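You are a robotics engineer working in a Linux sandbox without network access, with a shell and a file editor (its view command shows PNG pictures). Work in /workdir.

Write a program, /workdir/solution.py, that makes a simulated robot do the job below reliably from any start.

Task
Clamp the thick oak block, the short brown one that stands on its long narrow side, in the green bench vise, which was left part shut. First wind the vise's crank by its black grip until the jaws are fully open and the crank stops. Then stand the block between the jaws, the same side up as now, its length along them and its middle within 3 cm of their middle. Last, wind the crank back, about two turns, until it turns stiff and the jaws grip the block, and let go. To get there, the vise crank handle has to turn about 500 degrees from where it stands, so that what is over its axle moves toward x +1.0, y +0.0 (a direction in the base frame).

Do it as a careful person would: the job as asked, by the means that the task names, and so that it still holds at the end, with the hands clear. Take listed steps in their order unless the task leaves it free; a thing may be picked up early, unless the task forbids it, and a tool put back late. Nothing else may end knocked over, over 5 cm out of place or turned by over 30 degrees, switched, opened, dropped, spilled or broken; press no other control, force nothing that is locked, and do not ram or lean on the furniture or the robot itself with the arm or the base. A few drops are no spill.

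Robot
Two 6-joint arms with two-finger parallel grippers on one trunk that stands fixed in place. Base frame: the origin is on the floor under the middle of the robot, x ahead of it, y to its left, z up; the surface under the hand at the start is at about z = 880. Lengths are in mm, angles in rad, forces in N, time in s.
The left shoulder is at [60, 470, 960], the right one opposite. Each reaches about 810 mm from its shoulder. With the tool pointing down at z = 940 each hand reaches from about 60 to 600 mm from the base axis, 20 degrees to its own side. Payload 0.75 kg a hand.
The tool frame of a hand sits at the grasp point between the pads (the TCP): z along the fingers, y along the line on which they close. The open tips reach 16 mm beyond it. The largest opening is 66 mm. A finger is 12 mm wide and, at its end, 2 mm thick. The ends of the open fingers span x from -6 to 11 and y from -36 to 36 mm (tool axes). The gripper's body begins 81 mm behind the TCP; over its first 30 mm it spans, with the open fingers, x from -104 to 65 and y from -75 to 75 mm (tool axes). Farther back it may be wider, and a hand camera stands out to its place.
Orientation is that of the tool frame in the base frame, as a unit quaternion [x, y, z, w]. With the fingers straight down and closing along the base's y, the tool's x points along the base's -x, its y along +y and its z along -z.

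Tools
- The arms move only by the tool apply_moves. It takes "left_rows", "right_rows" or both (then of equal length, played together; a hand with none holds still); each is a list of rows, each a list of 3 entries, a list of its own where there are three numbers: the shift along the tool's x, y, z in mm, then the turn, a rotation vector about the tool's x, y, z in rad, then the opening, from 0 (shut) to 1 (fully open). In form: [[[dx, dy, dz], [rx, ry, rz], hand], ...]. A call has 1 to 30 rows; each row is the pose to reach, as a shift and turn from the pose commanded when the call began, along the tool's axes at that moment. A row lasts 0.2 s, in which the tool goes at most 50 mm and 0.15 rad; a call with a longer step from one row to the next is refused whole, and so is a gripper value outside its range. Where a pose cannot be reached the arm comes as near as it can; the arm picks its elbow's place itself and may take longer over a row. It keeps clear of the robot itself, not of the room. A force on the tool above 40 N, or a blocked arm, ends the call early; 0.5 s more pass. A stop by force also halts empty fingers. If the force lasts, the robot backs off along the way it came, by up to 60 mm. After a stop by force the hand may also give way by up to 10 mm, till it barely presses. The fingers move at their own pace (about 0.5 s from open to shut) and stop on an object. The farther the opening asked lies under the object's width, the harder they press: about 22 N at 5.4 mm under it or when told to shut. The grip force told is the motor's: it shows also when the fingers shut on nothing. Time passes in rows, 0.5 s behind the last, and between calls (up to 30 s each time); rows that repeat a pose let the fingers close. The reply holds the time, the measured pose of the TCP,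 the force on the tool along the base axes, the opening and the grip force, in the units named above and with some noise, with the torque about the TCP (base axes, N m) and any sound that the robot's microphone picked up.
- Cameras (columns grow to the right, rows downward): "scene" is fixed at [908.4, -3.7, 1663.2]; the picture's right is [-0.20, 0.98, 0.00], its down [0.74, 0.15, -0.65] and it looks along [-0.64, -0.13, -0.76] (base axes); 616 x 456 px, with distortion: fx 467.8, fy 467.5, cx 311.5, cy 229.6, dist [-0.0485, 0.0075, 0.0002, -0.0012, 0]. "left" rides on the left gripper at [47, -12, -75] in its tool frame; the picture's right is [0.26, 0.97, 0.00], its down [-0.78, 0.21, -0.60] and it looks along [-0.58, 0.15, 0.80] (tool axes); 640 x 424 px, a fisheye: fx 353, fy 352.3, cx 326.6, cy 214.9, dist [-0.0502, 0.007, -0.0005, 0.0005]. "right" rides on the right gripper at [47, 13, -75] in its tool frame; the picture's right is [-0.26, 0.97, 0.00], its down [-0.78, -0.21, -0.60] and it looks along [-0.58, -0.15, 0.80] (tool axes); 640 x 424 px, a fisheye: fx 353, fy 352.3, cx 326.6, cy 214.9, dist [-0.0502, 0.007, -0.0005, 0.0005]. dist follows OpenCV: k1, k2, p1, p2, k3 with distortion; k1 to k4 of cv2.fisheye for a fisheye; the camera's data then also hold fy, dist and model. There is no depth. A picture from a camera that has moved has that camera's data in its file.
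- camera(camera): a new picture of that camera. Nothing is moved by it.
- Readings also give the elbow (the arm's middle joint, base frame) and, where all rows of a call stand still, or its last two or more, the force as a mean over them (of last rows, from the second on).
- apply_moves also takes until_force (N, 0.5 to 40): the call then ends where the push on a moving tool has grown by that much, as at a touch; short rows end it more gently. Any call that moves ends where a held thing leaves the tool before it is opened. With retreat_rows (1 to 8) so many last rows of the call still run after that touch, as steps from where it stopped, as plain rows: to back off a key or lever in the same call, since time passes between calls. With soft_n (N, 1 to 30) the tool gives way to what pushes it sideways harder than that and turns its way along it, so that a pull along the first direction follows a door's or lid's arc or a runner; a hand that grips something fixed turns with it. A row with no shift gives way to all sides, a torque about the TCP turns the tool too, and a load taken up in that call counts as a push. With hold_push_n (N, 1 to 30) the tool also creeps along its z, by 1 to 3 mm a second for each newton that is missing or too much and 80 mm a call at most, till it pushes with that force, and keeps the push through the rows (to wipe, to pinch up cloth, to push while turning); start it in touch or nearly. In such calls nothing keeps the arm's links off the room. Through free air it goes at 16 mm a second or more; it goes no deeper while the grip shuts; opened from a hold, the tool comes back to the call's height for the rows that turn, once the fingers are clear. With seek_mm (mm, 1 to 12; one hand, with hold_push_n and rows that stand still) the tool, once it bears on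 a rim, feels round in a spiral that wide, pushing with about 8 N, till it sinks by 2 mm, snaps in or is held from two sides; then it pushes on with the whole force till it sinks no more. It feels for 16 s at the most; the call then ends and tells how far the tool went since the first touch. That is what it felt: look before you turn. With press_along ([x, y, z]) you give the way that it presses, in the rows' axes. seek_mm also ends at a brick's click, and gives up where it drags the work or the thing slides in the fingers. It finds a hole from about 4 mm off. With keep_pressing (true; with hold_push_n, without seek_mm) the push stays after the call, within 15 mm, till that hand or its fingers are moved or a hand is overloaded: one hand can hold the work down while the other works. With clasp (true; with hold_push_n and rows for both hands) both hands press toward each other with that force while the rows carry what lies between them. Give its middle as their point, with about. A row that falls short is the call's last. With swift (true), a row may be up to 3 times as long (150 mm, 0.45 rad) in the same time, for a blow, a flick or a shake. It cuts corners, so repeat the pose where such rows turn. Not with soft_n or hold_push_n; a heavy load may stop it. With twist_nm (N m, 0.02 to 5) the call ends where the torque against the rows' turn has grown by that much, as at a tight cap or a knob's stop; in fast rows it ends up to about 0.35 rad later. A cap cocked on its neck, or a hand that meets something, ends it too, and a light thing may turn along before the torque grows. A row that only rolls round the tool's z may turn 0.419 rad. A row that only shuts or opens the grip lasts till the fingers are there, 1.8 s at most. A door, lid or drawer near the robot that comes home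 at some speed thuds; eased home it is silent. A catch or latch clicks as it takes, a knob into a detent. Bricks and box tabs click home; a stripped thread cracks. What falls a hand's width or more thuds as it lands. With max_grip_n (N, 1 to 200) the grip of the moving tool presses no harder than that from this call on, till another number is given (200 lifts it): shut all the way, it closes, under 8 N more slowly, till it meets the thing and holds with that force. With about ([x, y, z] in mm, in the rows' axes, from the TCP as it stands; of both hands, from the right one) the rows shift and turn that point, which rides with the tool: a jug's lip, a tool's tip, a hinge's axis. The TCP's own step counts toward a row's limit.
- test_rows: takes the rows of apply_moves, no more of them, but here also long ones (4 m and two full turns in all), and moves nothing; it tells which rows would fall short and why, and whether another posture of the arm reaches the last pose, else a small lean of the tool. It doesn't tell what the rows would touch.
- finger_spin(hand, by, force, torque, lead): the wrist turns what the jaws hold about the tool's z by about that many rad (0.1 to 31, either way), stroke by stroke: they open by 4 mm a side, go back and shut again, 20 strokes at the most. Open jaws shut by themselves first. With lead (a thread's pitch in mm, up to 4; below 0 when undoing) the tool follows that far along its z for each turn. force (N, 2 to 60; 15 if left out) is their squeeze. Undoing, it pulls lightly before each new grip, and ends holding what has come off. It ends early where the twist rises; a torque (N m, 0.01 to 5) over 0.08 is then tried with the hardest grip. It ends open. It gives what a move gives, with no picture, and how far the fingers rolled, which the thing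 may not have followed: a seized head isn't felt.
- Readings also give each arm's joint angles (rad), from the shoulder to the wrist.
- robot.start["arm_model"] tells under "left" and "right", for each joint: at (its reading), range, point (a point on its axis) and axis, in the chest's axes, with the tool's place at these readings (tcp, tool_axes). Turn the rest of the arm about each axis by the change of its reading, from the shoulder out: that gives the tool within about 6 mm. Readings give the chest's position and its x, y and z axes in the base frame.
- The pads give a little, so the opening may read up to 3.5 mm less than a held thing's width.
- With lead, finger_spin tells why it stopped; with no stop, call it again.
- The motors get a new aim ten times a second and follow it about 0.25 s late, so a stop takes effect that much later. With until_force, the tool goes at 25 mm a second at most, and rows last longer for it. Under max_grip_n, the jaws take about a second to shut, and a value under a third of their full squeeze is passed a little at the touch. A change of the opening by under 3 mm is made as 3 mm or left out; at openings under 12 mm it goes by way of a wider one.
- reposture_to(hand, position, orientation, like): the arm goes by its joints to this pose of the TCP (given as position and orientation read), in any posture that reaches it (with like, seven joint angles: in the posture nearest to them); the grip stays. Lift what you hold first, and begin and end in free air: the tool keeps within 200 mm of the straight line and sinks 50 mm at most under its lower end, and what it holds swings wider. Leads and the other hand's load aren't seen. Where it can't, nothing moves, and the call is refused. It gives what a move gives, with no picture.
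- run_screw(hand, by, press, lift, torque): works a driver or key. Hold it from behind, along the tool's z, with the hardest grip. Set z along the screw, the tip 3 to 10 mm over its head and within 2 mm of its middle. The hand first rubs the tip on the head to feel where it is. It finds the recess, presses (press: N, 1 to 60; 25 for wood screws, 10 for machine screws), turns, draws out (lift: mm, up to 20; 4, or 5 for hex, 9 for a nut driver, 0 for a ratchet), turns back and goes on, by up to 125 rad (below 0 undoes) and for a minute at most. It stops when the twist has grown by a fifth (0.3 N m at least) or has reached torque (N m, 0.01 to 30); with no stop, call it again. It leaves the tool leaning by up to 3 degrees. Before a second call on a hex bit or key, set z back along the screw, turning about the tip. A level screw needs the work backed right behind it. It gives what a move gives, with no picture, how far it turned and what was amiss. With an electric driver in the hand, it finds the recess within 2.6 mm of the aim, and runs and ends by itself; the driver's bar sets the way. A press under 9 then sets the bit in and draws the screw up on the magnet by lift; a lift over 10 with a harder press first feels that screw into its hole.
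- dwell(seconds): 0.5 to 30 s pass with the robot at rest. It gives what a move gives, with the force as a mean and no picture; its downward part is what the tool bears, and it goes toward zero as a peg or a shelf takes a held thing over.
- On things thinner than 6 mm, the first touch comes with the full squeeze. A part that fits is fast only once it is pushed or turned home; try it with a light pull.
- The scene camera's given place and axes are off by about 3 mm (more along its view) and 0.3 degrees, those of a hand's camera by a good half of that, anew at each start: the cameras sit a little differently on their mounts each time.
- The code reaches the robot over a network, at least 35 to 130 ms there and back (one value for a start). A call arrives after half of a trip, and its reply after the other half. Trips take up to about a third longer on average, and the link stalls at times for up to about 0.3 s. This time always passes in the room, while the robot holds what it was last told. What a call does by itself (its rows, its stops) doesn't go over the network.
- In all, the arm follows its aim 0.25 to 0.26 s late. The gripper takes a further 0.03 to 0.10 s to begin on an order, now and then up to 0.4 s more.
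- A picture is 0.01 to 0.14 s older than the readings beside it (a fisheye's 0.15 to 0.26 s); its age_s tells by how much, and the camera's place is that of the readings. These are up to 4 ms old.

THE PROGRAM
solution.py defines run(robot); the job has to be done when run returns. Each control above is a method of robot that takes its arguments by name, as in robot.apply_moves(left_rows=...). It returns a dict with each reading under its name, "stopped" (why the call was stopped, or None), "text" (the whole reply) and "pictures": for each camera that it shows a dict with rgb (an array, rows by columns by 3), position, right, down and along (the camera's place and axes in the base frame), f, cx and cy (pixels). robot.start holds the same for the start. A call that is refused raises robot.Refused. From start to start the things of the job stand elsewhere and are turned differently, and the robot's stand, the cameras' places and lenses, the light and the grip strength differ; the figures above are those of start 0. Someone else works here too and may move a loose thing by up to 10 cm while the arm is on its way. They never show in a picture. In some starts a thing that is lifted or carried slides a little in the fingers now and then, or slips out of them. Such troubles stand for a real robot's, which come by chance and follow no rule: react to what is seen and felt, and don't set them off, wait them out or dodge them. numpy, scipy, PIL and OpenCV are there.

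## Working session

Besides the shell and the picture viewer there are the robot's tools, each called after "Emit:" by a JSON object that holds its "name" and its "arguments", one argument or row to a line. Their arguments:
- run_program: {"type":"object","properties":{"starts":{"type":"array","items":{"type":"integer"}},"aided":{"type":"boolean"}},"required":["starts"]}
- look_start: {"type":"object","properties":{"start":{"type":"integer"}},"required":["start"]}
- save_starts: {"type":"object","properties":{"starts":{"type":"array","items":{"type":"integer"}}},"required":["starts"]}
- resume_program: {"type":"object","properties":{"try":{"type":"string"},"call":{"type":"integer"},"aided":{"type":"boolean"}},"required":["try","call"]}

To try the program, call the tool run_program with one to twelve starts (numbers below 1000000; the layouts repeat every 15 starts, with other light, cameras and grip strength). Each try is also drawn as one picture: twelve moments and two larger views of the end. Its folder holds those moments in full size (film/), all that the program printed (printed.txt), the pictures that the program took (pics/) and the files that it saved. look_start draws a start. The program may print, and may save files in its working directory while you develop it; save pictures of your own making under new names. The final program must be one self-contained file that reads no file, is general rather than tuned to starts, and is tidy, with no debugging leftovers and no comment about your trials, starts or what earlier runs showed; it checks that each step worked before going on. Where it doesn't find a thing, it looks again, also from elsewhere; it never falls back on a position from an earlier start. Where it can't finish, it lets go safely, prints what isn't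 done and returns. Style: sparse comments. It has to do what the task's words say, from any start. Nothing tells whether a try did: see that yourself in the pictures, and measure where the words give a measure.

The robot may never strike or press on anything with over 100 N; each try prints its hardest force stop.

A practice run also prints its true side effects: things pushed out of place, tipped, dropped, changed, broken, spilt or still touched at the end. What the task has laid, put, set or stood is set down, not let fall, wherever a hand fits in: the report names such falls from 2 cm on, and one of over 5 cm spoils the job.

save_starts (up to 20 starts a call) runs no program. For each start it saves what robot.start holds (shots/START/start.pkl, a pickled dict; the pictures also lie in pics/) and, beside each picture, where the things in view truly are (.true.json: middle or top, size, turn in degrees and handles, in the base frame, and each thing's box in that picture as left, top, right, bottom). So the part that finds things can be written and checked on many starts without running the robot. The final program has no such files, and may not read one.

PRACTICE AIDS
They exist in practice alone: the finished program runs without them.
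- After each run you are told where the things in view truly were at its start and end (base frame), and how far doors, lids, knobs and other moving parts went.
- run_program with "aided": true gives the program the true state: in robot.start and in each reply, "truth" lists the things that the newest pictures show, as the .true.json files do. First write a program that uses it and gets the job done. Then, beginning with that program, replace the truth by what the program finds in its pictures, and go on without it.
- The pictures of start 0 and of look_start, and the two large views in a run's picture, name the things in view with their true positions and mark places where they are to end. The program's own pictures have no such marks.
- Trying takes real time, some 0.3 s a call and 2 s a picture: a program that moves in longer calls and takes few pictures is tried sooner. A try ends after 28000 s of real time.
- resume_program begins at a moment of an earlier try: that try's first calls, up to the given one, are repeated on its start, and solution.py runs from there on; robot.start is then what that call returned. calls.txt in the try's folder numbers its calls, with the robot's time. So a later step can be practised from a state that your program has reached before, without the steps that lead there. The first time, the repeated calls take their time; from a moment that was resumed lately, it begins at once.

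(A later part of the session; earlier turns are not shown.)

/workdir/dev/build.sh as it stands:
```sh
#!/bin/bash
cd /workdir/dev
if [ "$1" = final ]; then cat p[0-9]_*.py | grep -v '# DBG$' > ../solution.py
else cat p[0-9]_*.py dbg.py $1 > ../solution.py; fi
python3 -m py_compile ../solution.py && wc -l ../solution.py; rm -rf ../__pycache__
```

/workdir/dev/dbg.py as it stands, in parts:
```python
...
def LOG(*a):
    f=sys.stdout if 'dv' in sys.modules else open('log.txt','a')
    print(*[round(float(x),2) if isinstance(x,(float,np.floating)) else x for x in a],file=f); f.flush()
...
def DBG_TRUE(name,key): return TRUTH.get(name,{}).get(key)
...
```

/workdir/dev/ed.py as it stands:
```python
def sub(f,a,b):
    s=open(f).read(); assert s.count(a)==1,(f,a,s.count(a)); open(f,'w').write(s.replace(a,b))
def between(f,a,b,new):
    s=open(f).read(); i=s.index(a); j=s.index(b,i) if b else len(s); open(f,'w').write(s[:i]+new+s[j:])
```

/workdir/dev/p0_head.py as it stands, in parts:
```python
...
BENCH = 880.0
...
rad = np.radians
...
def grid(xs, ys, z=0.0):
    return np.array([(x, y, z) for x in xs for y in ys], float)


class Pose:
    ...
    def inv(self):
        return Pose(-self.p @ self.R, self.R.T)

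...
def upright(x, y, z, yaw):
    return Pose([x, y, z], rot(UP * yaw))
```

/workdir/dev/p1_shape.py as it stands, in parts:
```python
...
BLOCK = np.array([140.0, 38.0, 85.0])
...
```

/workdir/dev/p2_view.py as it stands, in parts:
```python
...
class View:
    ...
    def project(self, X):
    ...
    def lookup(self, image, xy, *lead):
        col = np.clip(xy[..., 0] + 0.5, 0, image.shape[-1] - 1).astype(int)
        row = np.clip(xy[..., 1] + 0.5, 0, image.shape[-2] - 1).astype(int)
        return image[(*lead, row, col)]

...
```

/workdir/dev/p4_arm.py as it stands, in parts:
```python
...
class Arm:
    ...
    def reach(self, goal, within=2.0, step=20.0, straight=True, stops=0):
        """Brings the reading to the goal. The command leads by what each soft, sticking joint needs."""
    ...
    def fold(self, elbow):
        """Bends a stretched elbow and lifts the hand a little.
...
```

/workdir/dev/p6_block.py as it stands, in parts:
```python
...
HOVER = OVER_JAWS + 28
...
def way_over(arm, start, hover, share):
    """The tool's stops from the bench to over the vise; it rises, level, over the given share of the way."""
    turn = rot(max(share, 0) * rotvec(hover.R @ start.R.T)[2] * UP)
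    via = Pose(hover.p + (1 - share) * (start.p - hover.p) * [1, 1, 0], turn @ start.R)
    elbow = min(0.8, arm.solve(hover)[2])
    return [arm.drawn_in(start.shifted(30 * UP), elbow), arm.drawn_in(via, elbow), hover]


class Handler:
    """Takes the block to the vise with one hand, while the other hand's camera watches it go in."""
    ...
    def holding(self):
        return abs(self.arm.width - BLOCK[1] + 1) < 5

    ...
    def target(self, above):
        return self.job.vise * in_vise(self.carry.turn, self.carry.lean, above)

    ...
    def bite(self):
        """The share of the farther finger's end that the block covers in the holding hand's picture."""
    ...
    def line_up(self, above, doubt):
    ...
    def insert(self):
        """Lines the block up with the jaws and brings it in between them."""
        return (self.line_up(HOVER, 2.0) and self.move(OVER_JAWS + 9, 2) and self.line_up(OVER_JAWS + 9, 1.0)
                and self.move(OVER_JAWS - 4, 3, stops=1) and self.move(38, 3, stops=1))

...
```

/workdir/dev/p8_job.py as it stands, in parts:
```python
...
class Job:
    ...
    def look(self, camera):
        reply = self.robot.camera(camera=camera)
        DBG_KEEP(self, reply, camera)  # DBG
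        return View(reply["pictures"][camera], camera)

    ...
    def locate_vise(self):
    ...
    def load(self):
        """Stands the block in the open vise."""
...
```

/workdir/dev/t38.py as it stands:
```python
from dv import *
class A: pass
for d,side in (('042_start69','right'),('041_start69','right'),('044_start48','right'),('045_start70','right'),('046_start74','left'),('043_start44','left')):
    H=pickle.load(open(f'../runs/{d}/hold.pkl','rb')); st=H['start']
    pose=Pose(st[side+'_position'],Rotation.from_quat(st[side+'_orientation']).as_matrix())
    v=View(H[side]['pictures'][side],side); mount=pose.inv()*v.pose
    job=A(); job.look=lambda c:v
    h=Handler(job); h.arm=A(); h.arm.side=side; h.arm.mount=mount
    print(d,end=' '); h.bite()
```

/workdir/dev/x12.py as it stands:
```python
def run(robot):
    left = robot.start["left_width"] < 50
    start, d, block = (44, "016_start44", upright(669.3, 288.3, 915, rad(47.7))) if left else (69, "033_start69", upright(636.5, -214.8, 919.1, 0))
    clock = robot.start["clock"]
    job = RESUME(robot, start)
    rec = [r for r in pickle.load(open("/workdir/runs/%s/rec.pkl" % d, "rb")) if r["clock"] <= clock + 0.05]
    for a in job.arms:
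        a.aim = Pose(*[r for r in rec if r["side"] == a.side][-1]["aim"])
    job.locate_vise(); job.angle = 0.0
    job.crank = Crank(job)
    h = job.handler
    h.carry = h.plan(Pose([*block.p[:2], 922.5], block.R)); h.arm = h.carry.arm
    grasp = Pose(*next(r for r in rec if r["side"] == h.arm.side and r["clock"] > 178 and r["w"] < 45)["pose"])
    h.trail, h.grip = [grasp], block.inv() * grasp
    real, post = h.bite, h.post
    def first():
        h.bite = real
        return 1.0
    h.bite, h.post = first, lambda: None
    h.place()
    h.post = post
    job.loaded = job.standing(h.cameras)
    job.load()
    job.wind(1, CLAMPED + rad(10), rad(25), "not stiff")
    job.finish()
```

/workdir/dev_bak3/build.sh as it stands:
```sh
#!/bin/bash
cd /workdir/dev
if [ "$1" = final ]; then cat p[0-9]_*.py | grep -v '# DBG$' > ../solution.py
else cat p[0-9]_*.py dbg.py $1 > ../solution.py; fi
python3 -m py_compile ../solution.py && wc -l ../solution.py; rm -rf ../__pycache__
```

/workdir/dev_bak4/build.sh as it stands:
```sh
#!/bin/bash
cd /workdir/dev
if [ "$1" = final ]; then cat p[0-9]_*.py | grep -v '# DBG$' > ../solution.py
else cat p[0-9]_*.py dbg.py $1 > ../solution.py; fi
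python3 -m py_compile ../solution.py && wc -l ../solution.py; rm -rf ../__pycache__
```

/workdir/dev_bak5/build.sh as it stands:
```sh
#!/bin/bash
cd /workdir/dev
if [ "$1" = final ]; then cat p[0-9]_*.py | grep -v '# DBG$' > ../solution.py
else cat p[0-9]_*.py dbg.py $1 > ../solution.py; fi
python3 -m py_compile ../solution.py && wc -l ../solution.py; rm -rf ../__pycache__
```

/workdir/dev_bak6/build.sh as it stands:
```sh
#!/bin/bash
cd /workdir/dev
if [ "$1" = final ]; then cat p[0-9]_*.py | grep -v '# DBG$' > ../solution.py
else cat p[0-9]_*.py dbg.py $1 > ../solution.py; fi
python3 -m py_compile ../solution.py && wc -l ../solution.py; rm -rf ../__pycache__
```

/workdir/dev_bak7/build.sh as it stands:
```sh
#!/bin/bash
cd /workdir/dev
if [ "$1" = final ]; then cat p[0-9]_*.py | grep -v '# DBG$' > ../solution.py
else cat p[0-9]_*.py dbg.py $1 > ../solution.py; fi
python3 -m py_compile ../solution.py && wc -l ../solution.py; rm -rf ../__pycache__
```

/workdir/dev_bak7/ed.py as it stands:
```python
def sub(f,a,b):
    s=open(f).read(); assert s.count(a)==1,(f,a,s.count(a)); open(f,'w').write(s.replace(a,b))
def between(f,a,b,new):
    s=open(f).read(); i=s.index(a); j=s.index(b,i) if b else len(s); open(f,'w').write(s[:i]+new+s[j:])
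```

```bash
cd /workdir/runs; cut -c1-230 049_start69/log.txt; echo; cut -c1-230 050_start44/log.txt; cat 050_start44/calls.txt | tail -16; python3 - <<'EOF'
import pickle,numpy as np
np.set_printoptions(precision=1,suppress=True)
for d in ('049_start69','050_start44'):
    for r in pickle.load(open(f'/workdir/runs/{d}/rec.pkl','rb')): print(d,round(r['clock'],1),r['side'],r['pose'][0],r['aim'][0],r['w'],r['stopped'],r['f'])
EOF
```

```text
vise scene (array([ 365.4, -196.1,  879.5]), np.float64(90.53318503247554), np.float64(34.05031766540142), np.float64(0.39702424442528617), 123)
right REPLY ['stopped in row 5 (right hand): the held thing left the tool; the commanded pose is now the measured one']
right NOT THERE [ 0.3  0.4  1.1 -0.2  1.3  0.4] [-0.  -0.4  1.5  0.   2.  -0. ]
vise scene (array([ 366.4, -192.8,  882.5]), np.float64(90.24197481052818), np.float64(38.31818896743666), np.float64(0.3529965474315692), 167)
crank arm left {1: np.float64(4.222357030993149), -1: np.float64(4.418288148231633)}
plan merit,side,tilt,turn,lean,share,ease,gap 0.77 right 35.0 -1.57 0 0.4 0.45 25 0.48
carry [-355.  -253.8  192.3] [-1.6 -0.2  1.2] [-0.  -0.4  1.5  0.   2.  -0. ] [13.4  1.6  8.2] 0.0 [623.0, -238.0, 922.0]
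PUT BACK 0.0
  align 2 scene m 0.46 n 153 ang 1 [-1.3 -2.9  0.5] [-0.1  0.   0. ]
standing scene 0.14 41 [-6.  -2.5 -0.4]
  align 3 scene m 0.47 n 153 ang 1 [-1.3 -2.9  0.4] [-0.1  0.   0. ]
standing scene 0.14 41 [-5.9 -2.4 -0.4]
  align 4 right m 0.48 n 228 ang -1 [-2.6 -1.4 -4.6] [0.3 0.6 0. ]
standing right 0.19 96 [-7.5 14.6 -0.9]
  cand 5 scene c 0.05 m 0.21 n 39 [ 413.  -560.9  927. ] -0.97 true [623.0, -238.0, 922.0]
  cand 5 scene c 0.03 m 0.27 n 24 [ 285.9 -314.4  924.9] 84.75 true [623.0, -238.0, 922.0]
  cand 5 scene c -0.21 m 0.21 n 47 [ 327.4 -447.7  922.9] 160.07 true [623.0, -238.0, 922.0]
  cand 5 scene c 0.28 m 0.31 n 24 [ 293.7 -353.4  898.4] 6.84 true [623.0, -238.0, 922.0]
  cand 5 scene c 0.24 m 0.25 n 47 [ 416.1 -496.4  900.5] 171.03 true [623.0, -238.0, 922.0]
  cand 5 scene c 0.19 m 0.23 n 45 [ 299.  -499.5  899.9] 167.55 true [623.0, -238.0, 922.0]

vise scene (array([467.9, 125.4, 878.9]), np.float64(135.57994198733573), np.float64(31.16854441558458), np.float64(0.48838249254508953), 85)
left REPLY ['stopped in row 13 (left hand): the held thing left the tool; the commanded pose is now the measured one']
SOUND heard: thud, thud
left NOT THERE [ 0.  -0.3  1.5 -0.   2.   0. ] [ 0.  -0.4  1.5 -0.   2.  -0. ]
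vise scene (array([468. , 127.8, 881. ]), np.float64(135.63269807591485), np.float64(53.03947291882619), np.float64(0.4220715772874271), 176)
crank arm left {1: np.float64(4.291517033070717), -1: np.float64(4.362662076613095)}
plan merit,side,tilt,turn,lean,share,ease,gap 0.47 left 55.0 -1.57 10 0 0.22 25 10.0
carry [-348.2  171.3  197.2] [0. 0. 0.] [ 0.  -0.3  1.5 -0.   2.   0. ] [ 0.3 -0.1  1.1] 0.0 [867.0, 536.0, 19.0]
PUT BACK 0.0
  align 2 scene m 0.46 n 160 ang 1 [ 0.1 -2.4 -1.3] [-0. -0.  0.]
standing scene 0.15 45 [-0.7 -7.7 -0.1]
  align 3 scene m 0.46 n 160 ang 1 [ 0.  -2.4 -1.4] [-0. -0.  0.]
standing scene 0.14 45 [-0.8 -6.3  0. ]
  align 4 left m 0.36 n 235 ang 2 [-11.9   6.4  -7.5] [0.4 2.7 0.1]
standing left 0.17 110 [10.5  2.6 -0.4]
101 192.1 s apply_moves
102 193.0 s apply_moves
103 198.9 s apply_moves
104 202.5 s apply_moves
105 202.5 s camera
106 213.3 s apply_moves
107 214.8 s apply_moves
108 216.2 s apply_moves
109 217.6 s apply_moves
110 217.6 s camera
111 219.8 s apply_moves
112 219.9 s camera
113 222.7 s apply_moves
114 222.8 s camera
115 225.9 s apply_moves
116 225.9 s camera
049_start69 209.1 left [ 285.6  470.1 1175.7] [ 280.   470.1 1180.1] 65.9 None [10.9 -2.1  9.4]
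049_start69 211.2 right [ 572.5 -327.7 1056.4] [ 572.5 -327.7 1056.4] 0.0 stopped in row 5 (right hand): the held thing left the tool; the commanded pose is now the measured one [2.1 0.3 2.5]
049_start69 214.1 right [ 281.6 -469.7 1178.9] [ 280.  -469.9 1180.1] 0.0 None [13.4  1.6  8.2]
049_start69 226.1 right [ 279.9 -469.9 1178.4] [ 280.  -469.9 1180.1] 65.9 None [-0.9 -0.9 -3.7]
049_start69 227.7 right [ 277.2 -470.4 1210.8] [ 281.6 -469.6 1210.4] 65.9 None [ -8.7   0.1 -15.3]
049_start69 229.1 right [ 280.8 -470.3 1238.4] [ 286.2 -468.7 1238.1] 65.9 None [ -9.6  -1.5 -16.8]
049_start69 230.5 right [ 280.8 -470.3 1238.7] [ 286.2 -468.7 1238.1] 65.9 None [ -8.4  -1.3 -14. ]
049_start69 232.4 right [ 280.9 -469.9 1179.1] [ 280.  -469.9 1180.1] 65.9 None [11.1  1.5 12.5]
049_start69 235.2 right [ 183.2 -286.8 1147.8] [ 181.8 -287.6 1150.3] 65.9 None [6.6 7.6 9. ]
049_start69 238.0 right [ 276.3 -470.7 1179.6] [ 280.  -469.9 1180.1] 65.9 None [ -8.2  -0.4 -12.8]
050_start44 198.9 left [ 302.5  472.5 1177.4] [ 302.5  472.5 1177.4] 0.0 stopped in row 13 (left hand): the held thing left the tool; the commanded pose is now the measured one [ 0.3 -0.1  1.1]
050_start44 202.5 right [ 282.  -468.6 1182.9] [ 279.9 -469.9 1180.1] 66.0 None [9.7 1.3 9. ]
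050_start44 213.3 left [ 302.6  472.5 1177.3] [ 302.5  472.5 1177.4] 66.0 None [ 2.  -1.6  2.8]
050_start44 214.8 left [ 300.7  471.8 1207.9] [ 302.4  472.5 1207.5] 66.0 None [ -9.3  -1.5 -13.7]
050_start44 216.2 left [ 301.6  472.9 1237.1] [ 304.2  473.2 1236.8] 66.0 None [ -9.4  -0.6 -16.7]
050_start44 217.6 left [ 301.6  472.9 1237.3] [ 304.2  473.2 1236.8] 66.0 None [ -9.4  -1.  -14.2]
050_start44 219.8 left [ 283.7  468.9 1178.1] [ 279.9  470.1 1180.1] 66.0 None [11.2 -0.7 11.5]
050_start44 222.7 left [ 276.3  217.3 1147.4] [ 279.7  216.  1149.5] 66.0 None [-7.8  9.6 -9.2]
050_start44 225.9 left [ 285.8  469.9 1178.5] [ 279.9  470.1 1180.1] 66.0 None [11.3 -2.   9.2]
```

View /workdir/runs/050_start44/film.png

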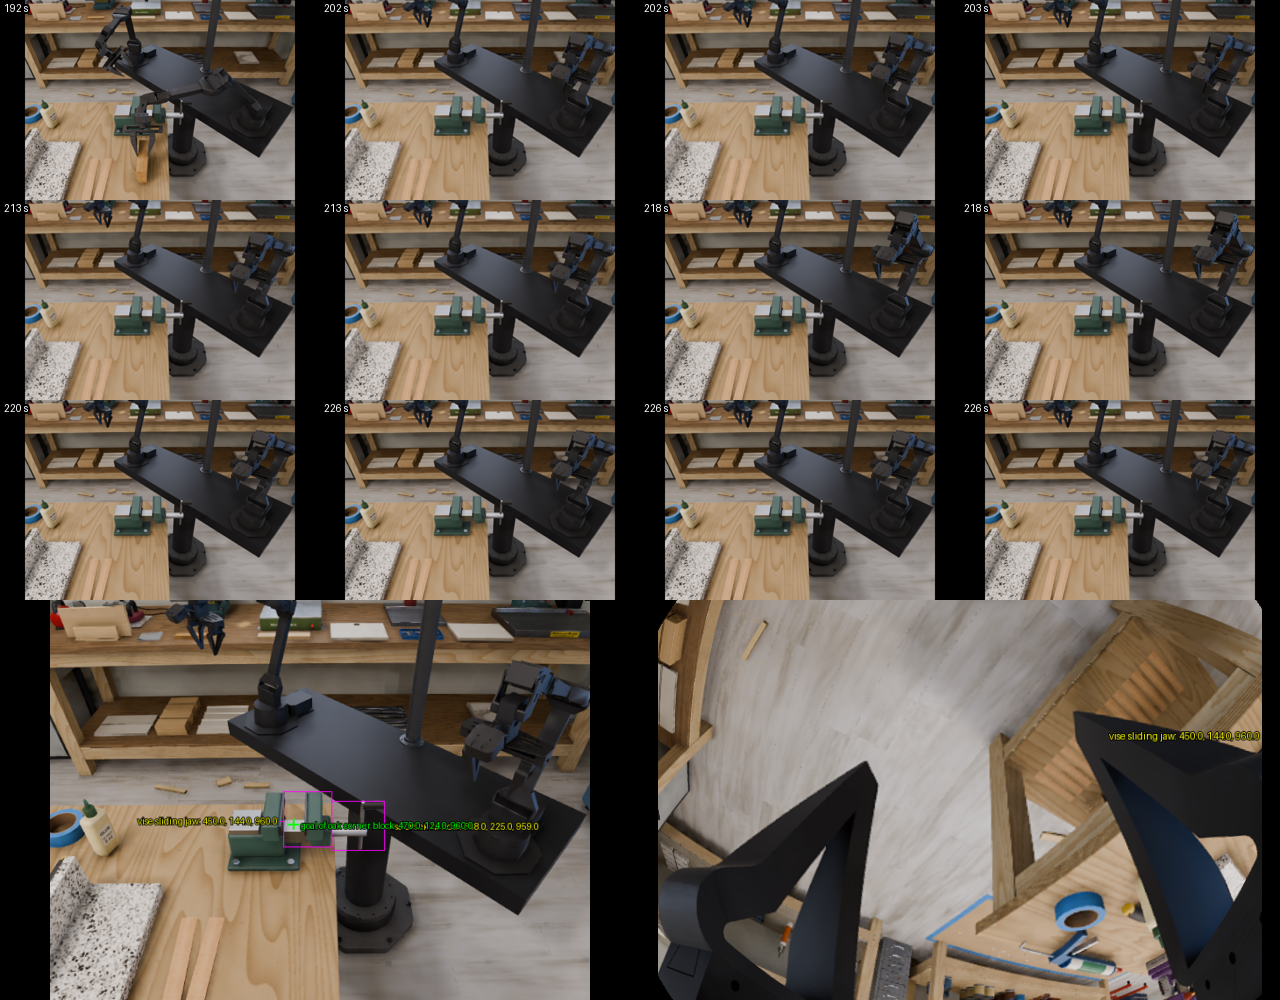

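```bash
cd /workdir/dev; head -1 ../runs/033_start69/log.txt;  head -1 ../runs/016_start44/log.txt; python3 - <<'EOF'
from ed import *
sub('x12.py','job.locate_vise(); job.angle = 0.0','job.vise = upright(468, 126, BENCH, rad(135.6)) if left else upright(365.5, -195, BENCH, rad(90.4)); job.angle = 0.0')
EOF
./build.sh x12.py
```

```text
vise scene (array([ 364.6, -196.3,  879.5]), np.float64(90.13610907105033), np.float64(51.78129658439479), np.float64(0.43028771563578655), 167)
vise scene (array([467.6, 125.2, 878.4]), np.float64(135.509984386743), np.float64(63.51207367014519), np.float64(0.48199378503205603), 176)
1594 ../solution.py
```

Emit:
{"name": "resume_program", "arguments": {
  "try": "033_start69",
  "call": 112,
  "aided": true
}}

```text
start 69: the program ran to its end; ended at 552 s after 221 calls; force stops 2, the hardest at 40 N; side effects: none; picture: runs/051_start69/film.png
truly, at the start (base frame, mm): vise crank handle middle [358.0, -59.0, 925.0], turned to 500.0 degrees (shut 0.0, open 2880.0); oak corner block middle [638.0, -211.0, 922.0], turned 0.0 degrees; vise jaws top [370.0, -203.0, 960.0], turned 180.0 degrees; vise sliding jaw middle [370.0, -175.0, 960.0], slid to 8.3 (shut 0.0, open 48.0)
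truly, at the end (base frame, mm): vise crank handle middle [364.0, -63.0, 958.0], turned to 739.8 degrees (shut 0.0, open 2880.0); oak corner block middle [370.0, -201.0, 1003.0], turned 0.0 degrees; wood glue bottle middle [370.0, -670.0, 962.0], turned 160.0 degrees; vise sliding jaw middle [370.0, -179.0, 960.0], slid to 12.3 (shut 0.0, open 48.0); masking tape roll middle [310.0, -810.0, 898.0], turned 0.0 degrees
truly, parts that move: vise crank handle turns from 0 (shut) to 2880 (open) degrees: 500 at the start, 0 to 739.8 on the way, 739.8 at the end; vise sliding jaw slides from 0 (shut) to 48 (open) mm: 8.3 at the start, 0 to 12.3 on the way, 12.3 at the end
```

Emit:
{"name": "resume_program", "arguments": {
  "try": "016_start44",
  "call": 102,
  "aided": true
}}

```text
start 44: the program ran to its end; ended at 578 s after 233 calls; force stops 0; side effects: none; picture: runs/052_start44/film.png
truly, at the start (base frame, mm): vise crank handle middle [366.0, 211.0, 925.0], turned to 500.0 degrees (shut 0.0, open 2880.0); oak corner block middle [668.0, 282.0, 922.0], turned 45.0 degrees; vise jaws top [476.0, 118.0, 960.0], turned -135.0 degrees; vise sliding jaw middle [456.0, 138.0, 960.0], slid to 8.3 (shut 0.0, open 48.0)
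truly, at the end (base frame, mm): vise crank handle middle [372.0, 212.0, 958.0], turned to 741.8 degrees (shut 0.0, open 2880.0); oak corner block middle [477.0, 122.0, 1003.0], turned 45.0 degrees; vise sliding jaw middle [459.0, 135.0, 960.0], slid to 12.4 (shut 0.0, open 48.0)
truly, parts that move: vise crank handle turns from 0 (shut) to 2880 (open) degrees: 500 at the start, 1.8 to 741.9 on the way, 741.8 at the end; vise sliding jaw slides from 0 (shut) to 48 (open) mm: 8.3 at the start, 0 to 12.4 on the way, 12.4 at the end
```

```bash
cd /workdir/runs; for d in 051_start69 052_start44; do grep -v -E "align|cand|sight" $d/log.txt | head -42 | cut -c1-200; echo; done
```

```text
crank arm left {1: np.float64(4.225034089086713), -1: np.float64(4.4208430909761)}
plan merit,side,tilt,turn,lean,share,ease,gap 0.77 right 35.0 -1.57 0 0.4 0.45 25 0.48
carry [ 0.7 -0.4  2.7] [ 2.7 -0.  25.7] [ 0.5  0.6  1.  -0.3  1.   0.6] [ -8.7  -4.5 -10.9] 37.7 None
bite 71.12 0.21 [ 6.  7.  7.  9. 10. 12. 12. 13. 12. 11. 11. 20. 50. 68. 71.]
PUT BACK 37.7
lower [271.9 -19.7 -61.9] [ 1.1  1.1 14.1] [18.8  9.6  3.7] [638.0, -213.0, 923.0]
lower [272.4 -19.9 -62.8] [ 0.9  1.2 10. ] [20.4 11.6  8.4] [637.0, -213.0, 923.0]
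lower [272.9 -19.6 -63. ] [0.7 0.9 5.2] [19.6 11.5  9.6] [638.0, -213.0, 923.0]
lower [273.2 -19.5 -63.1] [0.7 0.9 0.3] [17.2 10.  11.3] [638.0, -213.0, 922.0]
lower [273.9 -19.1 -63.4] [ 0.3  0.6 -4.4] [12.2  8.  10.7] [638.0, -213.0, 922.0]
lower [274.8 -18.5 -63.4] [-0.4  0.2 -9.4] [11.4  7.6 13.1] [639.0, -212.0, 922.0]
standing scene 0.15 37 [-5.7 -2.4 -0.4]
standing scene 0.14 41 [-5.7 -2.8 -0.4]
standing right 0.2 95 [-8.2 12.7 -2.1]
plan merit,side,tilt,turn,lean,share,ease,gap 0.77 right 35.0 -1.57 0 0.4 0.47 25 0.47
  block 6 right s 43.6 m 0.50 c 1.58 n 115 wood 1.00 [ 635.2 -213.1  917.9] [ 0.8  0.5 -0.5] true [636.0, -213.0, 922.0] 0.0
  block 7 right s 27.7 m 0.46 c 0.57 n 82 wood 1.00 [ 634.  -216.7  918.7] [ 0.4  0.5 -0.2] true [636.0, -213.0, 922.0] 0.0
grasp off [ 0.6 -0.  -0.1] [ 634.  -216.7  918.7] [ 0.5  0.7  1.1 -0.4  0.9  0.6] lead [ 2.1 -0.8 -2.7]
post True [ 249.7    6.5 1086.4] [ 1.2  0.   1.7 -0.2  0.7  0.1]
bite 65.56 1.0 [66. 65. 62. 59. 59. 58. 57. 55. 57. 59. 58. 59. 61. 62. 62.]
carry [ 1.  -1.  -1.8] [ 0.9  1.7 31.8] [ 0.5  0.6  1.  -0.3  1.   0.6] [29.3 15.8  0. ] 37.7 [637.0, -215.0, 951.0]
bite 66.96 1.0 [67. 66. 63. 60. 59. 57. 55. 52. 53. 53. 53. 55. 57. 58. 59.]
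carry [0.5 0.6 5.7] [-4.9 -3.2 22.1] [ 0.6  0.3  1.1 -0.4  1.3  0.7] [21.8 13.8  6.4] 37.7 [530.0, -206.0, 1096.0]
bite 67.96 1.0 [68. 67. 62. 59. 57. 56. 55. 53. 54. 53. 54. 54. 55. 56. 56.]
carry [-2.9 -0.8  0.9] [ 2.1 -2.9 10.2] [ 1.  -0.1  1.6 -0.5  1.3  1. ] [ 8.8 14.7  5.3] 37.7 [366.0, -195.0, 1092.0]
bite 67.44 1.0 [67. 65. 60. 56. 54. 54. 52. 49. 49. 49. 48. 47. 48. 49. 49.]
  held 12 left m 0.56 c 1.82 n 104 w 0.98 rel [ -0.9   2.4 212.6] [-0.8 -1.   0.2] true [  0.   4. 212.] 0.0 sd [1.2 0.7 0.4] [0.4 1.4 0.6] moved [ 0.5 -0.2  6.2]
  held 13 scene m 0.59 c 1.48 n 37 w 1.00 rel [  0.5   3.1 212.8] [-0.9 -0.2 -0.1] true [  0.   4. 212.] 0.0 sd [0.7 0.4 0.3] [0.3 0.9 0.6] moved [-0.7  1.4  0.2]
over 83.0 [0.8 3.8 8.5]
  reach off right [ 0.7 -2.5  2. ] lead [5.6 2.5 1.6]
  held 14 left m 0.56 c 1.81 n 103 w 1.00 rel [ -4.   -1.6 207. ] [-0.1 -0.4  0.3] true [ -3.   0. 207.] 0.0 sd [1.2 0.6 0.4] [0.3 1.2 0.6] moved [ 0.8 -1.6 -0.5]
  held 15 scene m 0.59 c 1.47 n 37 w 1.00 rel [ -2.5  -0.9 207.2] [-0.1 -0.1  0.1] true [ -3.   0. 207.] 0.0 sd [0.7 0.4 0.3] [0.3 0.8 0.5] moved [-0.7  1.5  0.2]
over 83.0 [2.7 1.  1.8]
  held 16 left m 0.59 c 1.77 n 102 w 0.98 rel [ -1.2   0.4 187.7] [0.1 0.1 0.2] true [  0.   2. 187.] 0.0 sd [1.2 0.7 0.4] [0.3 1.1 0.6] moved [ 0.7 -1.7  0.1]
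  held 17 scene m 0.59 c 1.53 n 35 w 1.00 rel [  0.5   1.2 188.1] [ 0.1  0.6 -0.1] true [  0.   2. 188.] 0.0 sd [0.7 0.5 0.3] [0.3 0.8 0.5] moved [-0.8  1.6  0.3]
over 64.0 [1.  1.3 1.9]
  reach off right [0.5 0.3 3.8] lead [ 2.  -1.1 14.2]
  held 18 left m 0.48 c 1.87 n 86 w 0.97 rel [ -0.1  -0.1 149.5] [-0.  -1.9  0.2] true [  1.   0. 150.] 0.0 sd [1.6 0.8 0.4] [0.4 0.9 0.7] moved [-0.5 -0.7 -1.8]
  held 19 scene m 0.60 c 1.25 n 23 w 1.00 rel [  0.7   0.2 149.6] [-0.  -1.7  0.1] true [  1.   0. 151.] 0.0 sd [1.  0.6 0.4] [0.3 0.8 0.6] moved [-0.3  0.7  0.1]
down 25 [-0.2  0.7  2.1] [ 2.  -1.1 14.2] [ 2.8  5.1 -6. ] [370.0, -194.0, 1031.0]
down 15 [-0.5 -0.1  1.1] [ 2.8  1.  -2.1] [-0.2 -2.7 -1. ] [370.0, -194.0, 1020.0]
down 5 [-1.1  0.1  1.1] [ 3.9  0.8 -3.3] [-0.7  1.4  5.4] [369.0, -194.0, 1009.0]

crank arm left {1: np.float64(4.282698863506248), -1: np.float64(4.364302360060307)}
plan merit,side,tilt,turn,lean,share,ease,gap 0.48 left 55.0 -1.57 10 0 0.22 25 10.0
carry [-2.   1.5  1.1] [2.3 0.7 6.1] [ 0.5  0.8  0.8 -0.9  1.4  1.5] [-25.9  14.1  -4.6] 37.5 None
bite 87.36 0.0 [3. 5. 6. 6. 7. 7. 7. 7. 7. 8. 7. 8. 7. 7. 7.]
PUT BACK 37.5
lower [203.3 163.9 -63.5] [-2.1 -1.7 -7.4] [ 2.8 -2.7  7.3] [672.0, 282.0, 923.0]
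lower [204.3 163.9 -64.1] [ -2.6  -1.1 -11.8] [ 19.1 -12.4  13.4] [672.0, 281.0, 923.0]
standing scene 0.0 0 [0. 0. 0.]
standing scene 0.14 45 [-0.8 -6.6 -0.1]
standing left 0.17 110 [10.1  2.6  0.8]
plan merit,side,tilt,turn,lean,share,ease,gap 0.48 left 55.0 -1.57 10 0 0.22 25 10.0
  block 6 left s 47.0 m 0.53 c 1.64 n 116 wood 1.00 [669.1 283.3 912.6] [ 0.3  2.6 46.2] true [673.0, 280.0, 922.0] 45.0
  block 7 left s 25.3 m 0.37 c 0.32 n 101 wood 1.00 [675.  286.3 915.4] [-0.6  2.  48. ] true [673.0, 280.0, 922.0] 45.0
left REPLY ['stopped in row 2 (left hand): the arm was blocked; the commanded pose is now the measured one']
PICK FAILED 65.4
plan merit,side,tilt,turn,lean,share,ease,gap 0.48 left 55.0 -1.57 10 0 0.22 25 10.0
  block 9 left s 46.9 m 0.54 c 1.80 n 114 wood 1.00 [669.1 283.1 912.6] [ 0.3  2.7 46.2] true [673.0, 280.0, 922.0] 45.0
  block 10 left s 28.7 m 0.42 c 0.87 n 97 wood 1.00 [674.2 285.4 915. ] [ 0.   2.  47.7] true [673.0, 280.0, 922.0] 45.0
grasp off [-0.2  1.5 -3.1] [674.2 285.4 915. ] [ 0.5  1.1  0.4 -0.9  1.5  1.4] lead [1.9 0.5 1.4]
post True [ 421.5  -98.6 1080.8] [ 0.5  0.3  1.4  1.1  1.3 -0.6]
bite 0.4 0.0 [ 0.  0. -0. -0. -0.  0.  0.  0.  0.  0.  0.  0.  0.  0.  0.]
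fold [ 0.5  0.8  0.8 -0.9  1.4  1.5] [-33.9  18.4  44.7] [ 4.3 -4.9  3.3]
carry [-0.   1.5 -2.5] [2.4 0.1 3.1] [ 0.5  0.8  0.8 -0.9  1.4  1.5] [-26.8  15.4  -6.3] 37.5 [649.0, 296.0, 950.0]
bite 0.28 0.0 [ 0.  0. -0. -0. -0. -0.  0.  0.  0. -0. -0.  0.  0. -0.  0.]
carry [-0.5 -0.2  2.6] [-6.2  4.9 25.8] [ 0.5  0.6  0.8 -0.9  1.5  1.3] [13.  -6.4 -5.3] 37.5 [604.0, 322.0, 1088.0]
bite 53.36 0.24 [53. 48. 44. 38. 14.  3.  2.  2.  1.  1.  1.  1.  0.  1.  1.]
carry [ 0.4 -1.9 -4.9] [4.  1.9 1.3] [ 1.   0.6  0.8 -1.   1.8  1.7] [-14.9  23.6 -13.1] 37.8 [462.0, 121.0, 1075.0]
bite 74.0 0.79 [ 1.  2.  2. 38. 74. 71. 70. 66. 60. 54. 50. 46. 47. 46. 45.]
  held 15 right m 0.61 c 1.65 n 74 w 1.00 rel [  6.    4.1 195.2] [-4.6  9.4 -2.7] true [  4.4   7.8 195. ] 43.0 sd [1.3 2.3 0.6] [0.5 0.9 0.4] moved [-2.  -2.2 -4.7]
  held 16 scene m 0.54 c 1.31 n 27 w 1.00 rel [  3.9   7.5 195.9] [-4.3  9.6 -2.4] true [  4.4   7.8 195. ] 43.0 sd [0.8 1.4 0.4] [0.5 0.8 0.4] moved [-0.8 -3.8  0.7]
over 83.0 [ 6.1 11.7 14.7]
  held 17 right m 0.59 c 1.65 n 68 w 1.00 rel [  9.4  -4.6 203.6] [-0.5 10.2 -0.2] true [  7.9  -1.4 203. ] 45.0 sd [1.3 2.4 0.5] [0.5 0.9 0.4] moved [ 0.8  4.  -1.1]
  held 18 scene m 0.41 c 1.00 n 36 w 1.00 rel [  7.9  -2.1 203.8] [-0.3 10.6 -0. ] true [  7.9  -1.4 203. ] 45.0 sd [0.7 1.3 0.4] [0.4 0.7 0.3] moved [-0.7 -2.9  0.3]
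over 83.0 [1.  2.3 1.6]
  held 19 right m 0.62 c 1.52 n 70 w 1.00 rel [  8.5  -3.6 183.9] [-0.1  9.1 -0.5] true [  6.5  -0.  184. ] 45.0 sd [1.3 2.3 0.7] [0.5 0.9 0.4] moved [ 1.   3.5 -1. ]
  held 20 scene m 0.46 c 1.07 n 34 w 1.00 rel [  6.4  -0.2 184.7] [ 0.3  9.6 -0.2] true [  6.5  -0.  184. ] 45.0 sd [0.7 1.2 0.5] [0.5 0.7 0.3] moved [-0.9 -3.9  0.8]
over 64.0 [1.1 0.4 1.6]
  held 21 right m 0.60 c 1.25 n 52 w 1.00 rel [  1.4  -3.3 146.2] [ 0.6 -0.6  0.5] true [  1.6  -2.1 147. ] 45.0 sd [1.5 2.4 2. ] [2.  1.3 0.6] moved [ 0.3  2.4 -1.7]
  held 22 scene m 0.49 c 1.39 n 33 w 1.00 rel [  0.4  -2.2 147. ] [ 0.3 -0.8  0.3] true [  1.6  -2.1 147. ] 45.0 sd [0.8 1.4 1. ] [1.3 0.9 0.5] moved [-0.  -1.5  0.8]
down 25 [ 1.2  1.8 -0.5] [1.9 1.4 1. ] [-18.2  26.5 -11.8] [471.0, 126.0, 1027.0]
down 15 [-0.9 -1.5  2.1] [-1.   5.3 24.1] [  0.5   0.1 -10.7] [469.0, 122.0, 1019.0]
down 5 [1.5 1.1 1.2] [-0.1  6.8 20.6] [  8.2 -11.1  -5.3] [471.0, 125.0, 1008.0]
```

```bash
cd /workdir/dev; cat > /tmp/e.py <<'EOF'
import sys; sys.path.insert(0,'/workdir/dev')
from ed import *
f='p6_block.py'
between(f,'    def bite(self):','    def line_up(', '''    def dangling(self):
        """Whether the holding hand's picture shows wood between the fingertips but none higher up on the pad."""
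        view = self.job.look(self.arm.side)
        view.pose = self.arm.mount
        redness = cv2.blur(view.rgb[..., 0].astype(np.float32) - view.rgb[..., 2], (5, 5))
        pad = [(6, -np.sign(view.pose.p[1]) * BLOCK[1] / 2, z) for z in range(-16, 5)]
        pad, tips = (view.lookup(redness, view.project(p)).max() for p in (pad, grid((11, 14), range(-12, 13, 4), 22)))
        LOG("dangling", tips > max(3 * pad, 20), pad, tips)  # DBG
        return tips > max(3 * pad, 20)

    def bring(self):
        """Lifts the block and carries it to over the jaws. False if it slides to the fingertips or out."""
        arm, misleading = self.arm, self.dangling()
        if arm.q[2] < 0.78:
            arm.fold(0.85)
            LOG("fold", arm.q, arm.pose.p - self.trail[0].p, arm.force)  # DBG
        for stop in way_over(arm, self.trail[0], self.target(HOVER) * self.grip, self.carry.share):
            arrived = self.holding() and arm.reach(stop, 6, 20.0, straight=False, stops=5)
            LOG("carry", arm.pose.p - stop.p, arm.aim.p - arm.pose.p, arm.q, arm.force, arm.width, DBG_TRUE("oak corner block", "centre"))  # DBG
            if not (arrived and self.holding()) or (not misleading and self.dangling()):
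                return False
            self.trail.append(stop)
        return True

''')
EOF
python3 /tmp/e.py; sed -i 's/h.bite()/h.dangling()/' t38.py; cat >> t38.py <<'EOF'
import glob
for d,side in (('051_start69','right'),('052_start44','left')):
    for f in sorted(glob.glob(f'../runs/{d}/k*_{side}.pkl')):
        K=pickle.load(open(f,'rb'))
        if K['arms'][side][3]>45 or K['arms'][side][3]<30: continue
        v=View(K['reply']['pictures'][side],side); pose=Pose(*K['arms'][side][:2])
        job=A(); job.look=lambda c:v
        h=Handler(job); h.arm=A(); h.arm.side=side; h.arm.mount=pose.inv()*v.pose
        print(f,end=' '); h.dangling()
EOF
OMP_NUM_THREADS=1 python3 t38.py; cat p5_crank.py
```

```text
042_start69 dangling False 67.16 61.68
041_start69 dangling True 11.48 63.12
044_start48 dangling False 64.48 84.12
045_start70 dangling False 39.6 3.24
046_start74 dangling False 61.24 49.2
043_start44 dangling True 5.52 90.88
../runs/051_start69/k001_right.pkl dangling True 13.36 66.72
../runs/051_start69/k008_right.pkl dangling False 67.36 62.04
../runs/051_start69/k009_right.pkl dangling False 67.56 61.28
../runs/051_start69/k010_right.pkl dangling False 68.28 61.08
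../runs/051_start69/k011_right.pkl dangling False 67.76 59.32
../runs/052_start44/k001_left.pkl dangling True 7.84 87.76
../runs/052_start44/k011_left.pkl dangling False 0.28 0.28
../runs/052_start44/k012_left.pkl dangling False 0.16 0.16
../runs/052_start44/k013_left.pkl dangling False 59.64 0.76
../runs/052_start44/k014_left.pkl dangling False 74.36 58.6
# ---------------------------------------------------------------- the crank

STEP = rad(15)
TILTS = (20, 30, 40, 50, 60, 70, 80)
ROLLS = np.arange(-8, 9) * STEP


def on_grip(angle, tilt, roll, backed=False):
    """The tool on the crank's grip, or backed off along its fingers, in the vise's frame."""
    axes = rot([roll, 0, 0]) @ rot(UP * np.pi) @ leaning(tilt)
    back = backed * (27 + 20 * ramp(tilt, 50, 70))
    return Pose(crank_point(angle) + axes[:, 2] * (np.array([0, 3, 3]) - back), axes)


class Drift:
    """Maps true poses to readings, or back: the joints' errors shift the wrist and turn the hand about it."""

    def __init__(self, before=ORIGIN, after=ORIGIN):
        self.turn, self.shift = after.R @ before.R.T, after(WRIST) - before(WRIST)

    def __call__(self, pose):
        axes = self.turn @ pose.R
        return Pose(pose(WRIST) + self.shift - axes @ WRIST, axes)


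class Crank:
    """Winds in strokes: the grip is fixed to its bar, so the hand rolls with it and then takes hold anew."""

    def __init__(self, job):
        self.job, self.stance = job, None
        self.to_reading = self.to_truth = Drift()
        self.arm = min(job.arms, key=lambda arm: norm(arm.shoulder - job.vise([400, 0, 0])))
        self.surveys = {bend: self.survey(bend) for bend in (1, -1)}
        worst = {bend: min(max(self.strokes(bend, a * STEP, way), default=[-9])[0] for a in range(24) for way in (1, -1))
                 for bend in self.surveys}
        self.bend = 1 if worst[1] > worst[-1] - 0.15 else -1
        LOG("crank arm", self.arm.side, worst)  # DBG

    def comfort(self, angle, pose, bend):
        """Margin and posture for a pose in the vise's frame, with the crank at this angle."""
        arm, vise = self.arm, self.job.vise
        q = arm.solve(self.to_reading(vise * pose), bend)
        if arm.ease(q) < 0:
            return -1.0, q
        bar = np.array([crank_point(angle, 158, r) for r in range(-60, 89, 15)] + [crank_point(angle, 162, 0)])
        room = min(arm.room(q, []) / 2 - 7, distance(pose(HAND_POINTS), [(BENCH_SHAPE, ORIGIN)]) - 10,
                   distance(pose(HAND_POINTS[4:]), [(vise_shape(angle)[6:-1], ORIGIN)]) - 5,
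                   distance(bar, [(HAND_BODY[:-1], pose)]) - 8)
        return min(arm.ease(q), room / 50), q

    def survey(self, bend):
        """Margin and posture of holding the grip, by tilt, crank angle and roll."""
        ease = np.zeros((len(TILTS), 24, len(ROLLS)))
        postures = np.zeros(ease.shape + (6,))
        for t, a, r in np.ndindex(ease.shape):
            ease[t, a, r], postures[t, a, r] = self.comfort(a * STEP, on_grip(a * STEP, TILTS[t], ROLLS[r]), bend)
            if ease[t, a, r] > 0:
                backed = self.comfort(a * STEP, on_grip(a * STEP, TILTS[t], ROLLS[r], backed=True), bend)[0]
                ease[t, a, r] = min(ease[t, a, r], backed + 0.04)
        return ease, postures

    def strokes(self, bend, angle, way, wanted=8 * STEP):
        """Yields the merit, stance (tilt and first roll) and length of each stroke that can follow."""
        ease, postures = self.surveys[bend]
        first = int(np.round(angle / STEP))
        for t, r in np.ndindex(len(TILTS), len(ROLLS)):
            last = t, first % 24, r
            least, elbow = ease[last], 1.8
            for n in range(1, min(8, r if way > 0 else len(ROLLS) - 1 - r) + 1):
                here = t, (first + way * n) % 24, r - way * n
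                least, elbow = min(least, ease[here]), min(elbow, postures[here][2])
                if least < 0.06 or np.abs(postures[here] - postures[last]).max() > 0.7:
                    break
                last, length = here, n * STEP + way * (first * STEP - angle)
                merit = 1.5 * min(length / wanted, 1) + 3 * min(least, 0.3) + 7 * min(least, 0.16) + 0.8 * elbow
                merit -= abs(TILTS[t] - 52) / 150 + ROLLS[r] ** 4 / 60
                yield merit, (TILTS[t], ROLLS[r] + first * STEP - angle), length

    def plan(self, way, wanted, avoid, firm):
        """The best next stroke, unlike the stances to avoid. For a firm push a pad stands square to it."""
        options = []
        for merit, (tilt, roll), length in self.strokes(self.bend, self.job.angle, way, wanted):
            merit -= sum(abs(tilt - t) < 15 and abs(roll - r) < 1.5 * STEP for t, r in avoid)
            options.append((merit - 0.8 * firm * np.sin(roll + self.job.angle) ** 2, (tilt, roll), length))
        if not options:
            raise Unfinished("the hand cannot follow the crank any further")
        return max(options)[1:]

    def sight(self):
        """Finds the crank in the hand's own picture, which also tells the arm's error."""
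        job, arm, view = self.job, self.arm, self.job.look(self.arm.side)

        def fitted(pose, angle, shift, tilt, crank):
            S = merged(freedoms(pose, [shift] * 3, [tilt] * 3, arm.pose.p), freedoms(pose, crank=crank))
            return search(view, vise_shape, pose, angle, S, [(BENCH_SHAPE + IN_JAWS * job.loaded, pose)])

        expected, fits = arm.pose * self.to_truth(arm.pose).inv() * job.vise, []
        for pose, shift, least in (expected, 7, 0.46), (expected, 14, 0.43), (job.vise, 10, 0.33):
            body = fitted(pose, job.angle, shift, 3, 8).pose
            turn = max(rad(np.arange(-180, 180, 2)), key=lambda t: crank_support(view, body, job.angle + t) - 1.5 * abs(t))
            fits.append(fitted(body, job.angle + turn, 3, 1.5, 2))
            fit = max(fits, key=lambda fit: fit.score)
            DBG_SIGHT(job, arm, view, fit, crank_support(view, fit.pose, fit.angle))  # DBG
            crank = crank_support(view, fit.pose, fit.angle)
            if fit.count > 60 and crank > 6 and fit.match + min(crank, 20) / 150 > least:
                true, job.angle = job.vise * fit.pose.inv() * arm.pose, fit.angle
                self.to_reading, self.to_truth = Drift(true, arm.pose), Drift(arm.pose, true)
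                return True
        return False

    def command(self, pose):
        return self.to_reading(self.job.vise * pose)

    def passable(self, path, margin=0.0):
        margins, postures = zip(*(self.comfort(self.job.angle, pose, self.bend) for pose in path))
        return min(margins) > margin and np.abs(np.diff(postures, axis=0)).max() < 0.7

    def standoff(self, stance):
        """A pose well clear of the crank from which the hand can go straight to the grip."""
        near = on_grip(self.job.angle, *stance, backed=True)
        finger, margin = -near.R[:, 2], min(self.comfort(self.job.angle, near, self.bend)[0] - 0.02, 0)
        options = (near.shifted(far * unit(way)) for far in (85, 60, 40, 25)
                   for way in (finger, finger + UP, finger + EYE[0], UP + EYE[0] / 2, UP))
        return next((pose for pose in options
                     if self.passable([near, *line(near, pose, 15.0)], margin) and self.passable([pose, pose], 0.12)), near)

    def leave(self):
        if self.stance is not None:
            stance, self.stance = self.stance, None
            self.arm.fingers(1.0)
            for pose in on_grip(self.job.angle, *stance, backed=True), self.standoff(stance):
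                self.arm.reach(self.command(pose), 8, stops=1)

    def approach(self, stance):
        """Brings the open hand up to the grip and makes sure of where the grip is."""
        job, arm, before = self.job, self.arm, self.job.angle
        path = [on_grip(job.angle, *s, backed=True) for s in np.linspace(self.stance or stance, stance, 16)]
        if self.stance is not None and self.passable(path):
            went = arm.through([self.command(pose) for pose in path], 15.0)
        else:
            self.leave()
            there = arm.travel(arm.solve(self.command(self.standoff(stance)), self.bend), job.obstacles(arm))
            if not there or not self.sight() or abs(job.angle - before) > STEP:
                return False
            went = arm.reach(self.command(on_grip(job.angle, *stance, backed=True)), 5)
        if went:
            self.stance = stance
        elif self.stance is not None:
            self.stance = min((self.stance, stance), key=lambda s: arm.pose.gap(self.command(on_grip(before, *s)))[1])
        return went and self.sight() and abs(job.angle - before) < 2 * STEP

    def take(self, stance):
        arm = self.arm
        if self.approach(stance):
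            ready, hold = (self.command(on_grip(self.job.angle, *stance, backed)) for backed in (True, False))
            LOG("  ready off", (arm.pose.p - ready.p) @ ready.R)  # DBG
            if arm.reach(ready, 13, 12.0) and arm.reach(hold, 2.5, 12.0) and arm.fingers(0.0) and 13 < arm.width < 25:
                LOG("  take", np.degrees(self.job.angle), stance[0], np.degrees(stance[1]), "off", arm.pose.p - hold.p, arm.q)  # DBG
                return True
        LOG("  TAKE FAILED", stance, self.arm.width)  # DBG
        self.leave()
        return False

    def hand(self):
        return self.job.vise.inv() * self.to_truth(self.arm.pose)

    def stroke(self, way, length, firm):
        """Turns the held crank and lets go. A firm stroke feels its way; True if the crank then stands."""
        job, arm, first, held = self.job, self.arm, self.job.angle, self.hand()

        def turned(by):
            turn = rot([-way * by, 0, 0])
            return self.command(Pose(UP * AXLE_Z - turn @ UP * AXLE_Z - [way * by * LEAD, 0, 0], turn) * held)

        def ahead(by):
            return unit(turned(by + 0.01).p - turned(by).p)

        sent, done, lift, miss, stands = 0.0, 0.0, 0.0, np.zeros(3), False
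        while (done if firm else sent) < length and not stands and arm.width > 12:
            start, sent = sent, sent + rad(3) if firm else min(sent + rad(20), length)
            if firm:
                near = min(sent, done + rad(6))
                poses = line(arm.aim, turned(near).shifted(miss + ahead(done) * CRANK_R * (sent - near)), 10.0)
            else:
                rows = max(5, int(np.abs(arm.near(turned(sent)) - arm.near(turned(start))).max() / 0.08))
                poses = [turned(by).shifted(miss + lift * UP) for by in np.linspace(start, sent, rows + 1)[1:]]
            went = arm.play(poses + poses[-1:])
            step = wrap(way * swing(held.p - UP * AXLE_Z, self.hand().p - UP * AXLE_Z, -EYE[0]) - done)
            done += step
            miss = 0.7 * (arm.pose.p - turned(done).p)
            lift = 0.0 if firm else np.clip(lift + 0.8 * (turned(sent).p - turned(done).p)[2], -8, 32)
            LOG("    sent %.0f done %.1f lead %.1f" % tuple(np.degrees([first + way * sent, first + way * done, sent - done])), "push %.0f F %.0f" % (-arm.force @ ahead(done), norm(arm.force)), arm.force, arm.width, arm.pose.p - arm.aim.p, lift, miss, DBG_TRUE("vise crank handle", "now"))  # DBG
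            stiff = firm and step < rad(1.5) and norm(arm.force) > 33
            stands = not went or stiff or sent - done > rad(28)
        job.angle = first + way * done
        self.stance = self.stance[0], self.stance[1] - way * done
        arm.play(line(arm.aim, turned(done).shifted(miss + lift / 2 * UP), 10.0))
        arm.fingers(1.0)
        return stands

    def wind(self, way, due, doubt):
        """Winds until the crank stands against the hand: at the angle due, or thrice within doubt short of it."""
        job, avoid, stood, times = self.job, [], np.inf, 0
        for _ in range(45):
            left = way * (due - job.angle)
            if left < -np.pi / 2 or len(avoid) > 7:
                break
            firm = left < rad(50)
            wanted = max(left, 0) + rad(25) if firm else min(left - rad(25), 8 * STEP)
            stance, length = self.plan(way, wanted, avoid, firm)
            if not self.take(stance):
                avoid.append(stance)
            elif not self.stroke(way, length if firm else min(length, wanted), firm):
                avoid = []
            else:
                self.arm.reach(self.command(on_grip(job.angle, *self.stance, backed=True)), 6)
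                self.sight()
                if abs(job.angle - stood) > rad(3):
                    avoid, stood, times = [], job.angle, 0
                avoid, times = avoid + [stance], times + 1
                if firm and way * (due - job.angle) < (doubt if times > 2 else 0):
                    self.leave()
                    return True
        self.leave()
        return False
```

```bash
cd /workdir/dev; ./build.sh
```

```text
1568 ../solution.py
```

Emit:
{"name": "run_program", "arguments": {
  "starts": [79]
}}

```text
start 79: the program ran to its end; ended at 521 s after 301 calls; force stops 0; side effects: none; picture: runs/053_start79/film.png
truly, at the start (base frame, mm): vise crank handle middle [295.0, 211.0, 925.0], turned to 500.0 degrees (shut 0.0, open 2880.0); oak corner block middle [560.0, 267.0, 922.0], turned 45.0 degrees; vise jaws top [405.0, 118.0, 960.0], turned -135.0 degrees; vise sliding jaw middle [385.0, 138.0, 960.0], slid to 8.3 (shut 0.0, open 48.0)
truly, at the end (base frame, mm): vise crank handle middle [301.0, 212.0, 958.0], turned to 742.3 degrees (shut 0.0, open 2880.0); oak corner block middle [404.0, 119.0, 1003.0], turned 45.0 degrees; vise sliding jaw middle [388.0, 135.0, 960.0], slid to 12.4 (shut 0.0, open 48.0)
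truly, parts that move: vise crank handle turns from 0 (shut) to 2880 (open) degrees: 500 at the start, -0 to 742.3 on the way, 742.3 at the end; vise sliding jaw slides from 0 (shut) to 48 (open) mm: 8.3 at the start, 0 to 12.4 on the way, 12.4 at the end
The block is clamped in the vise.
```

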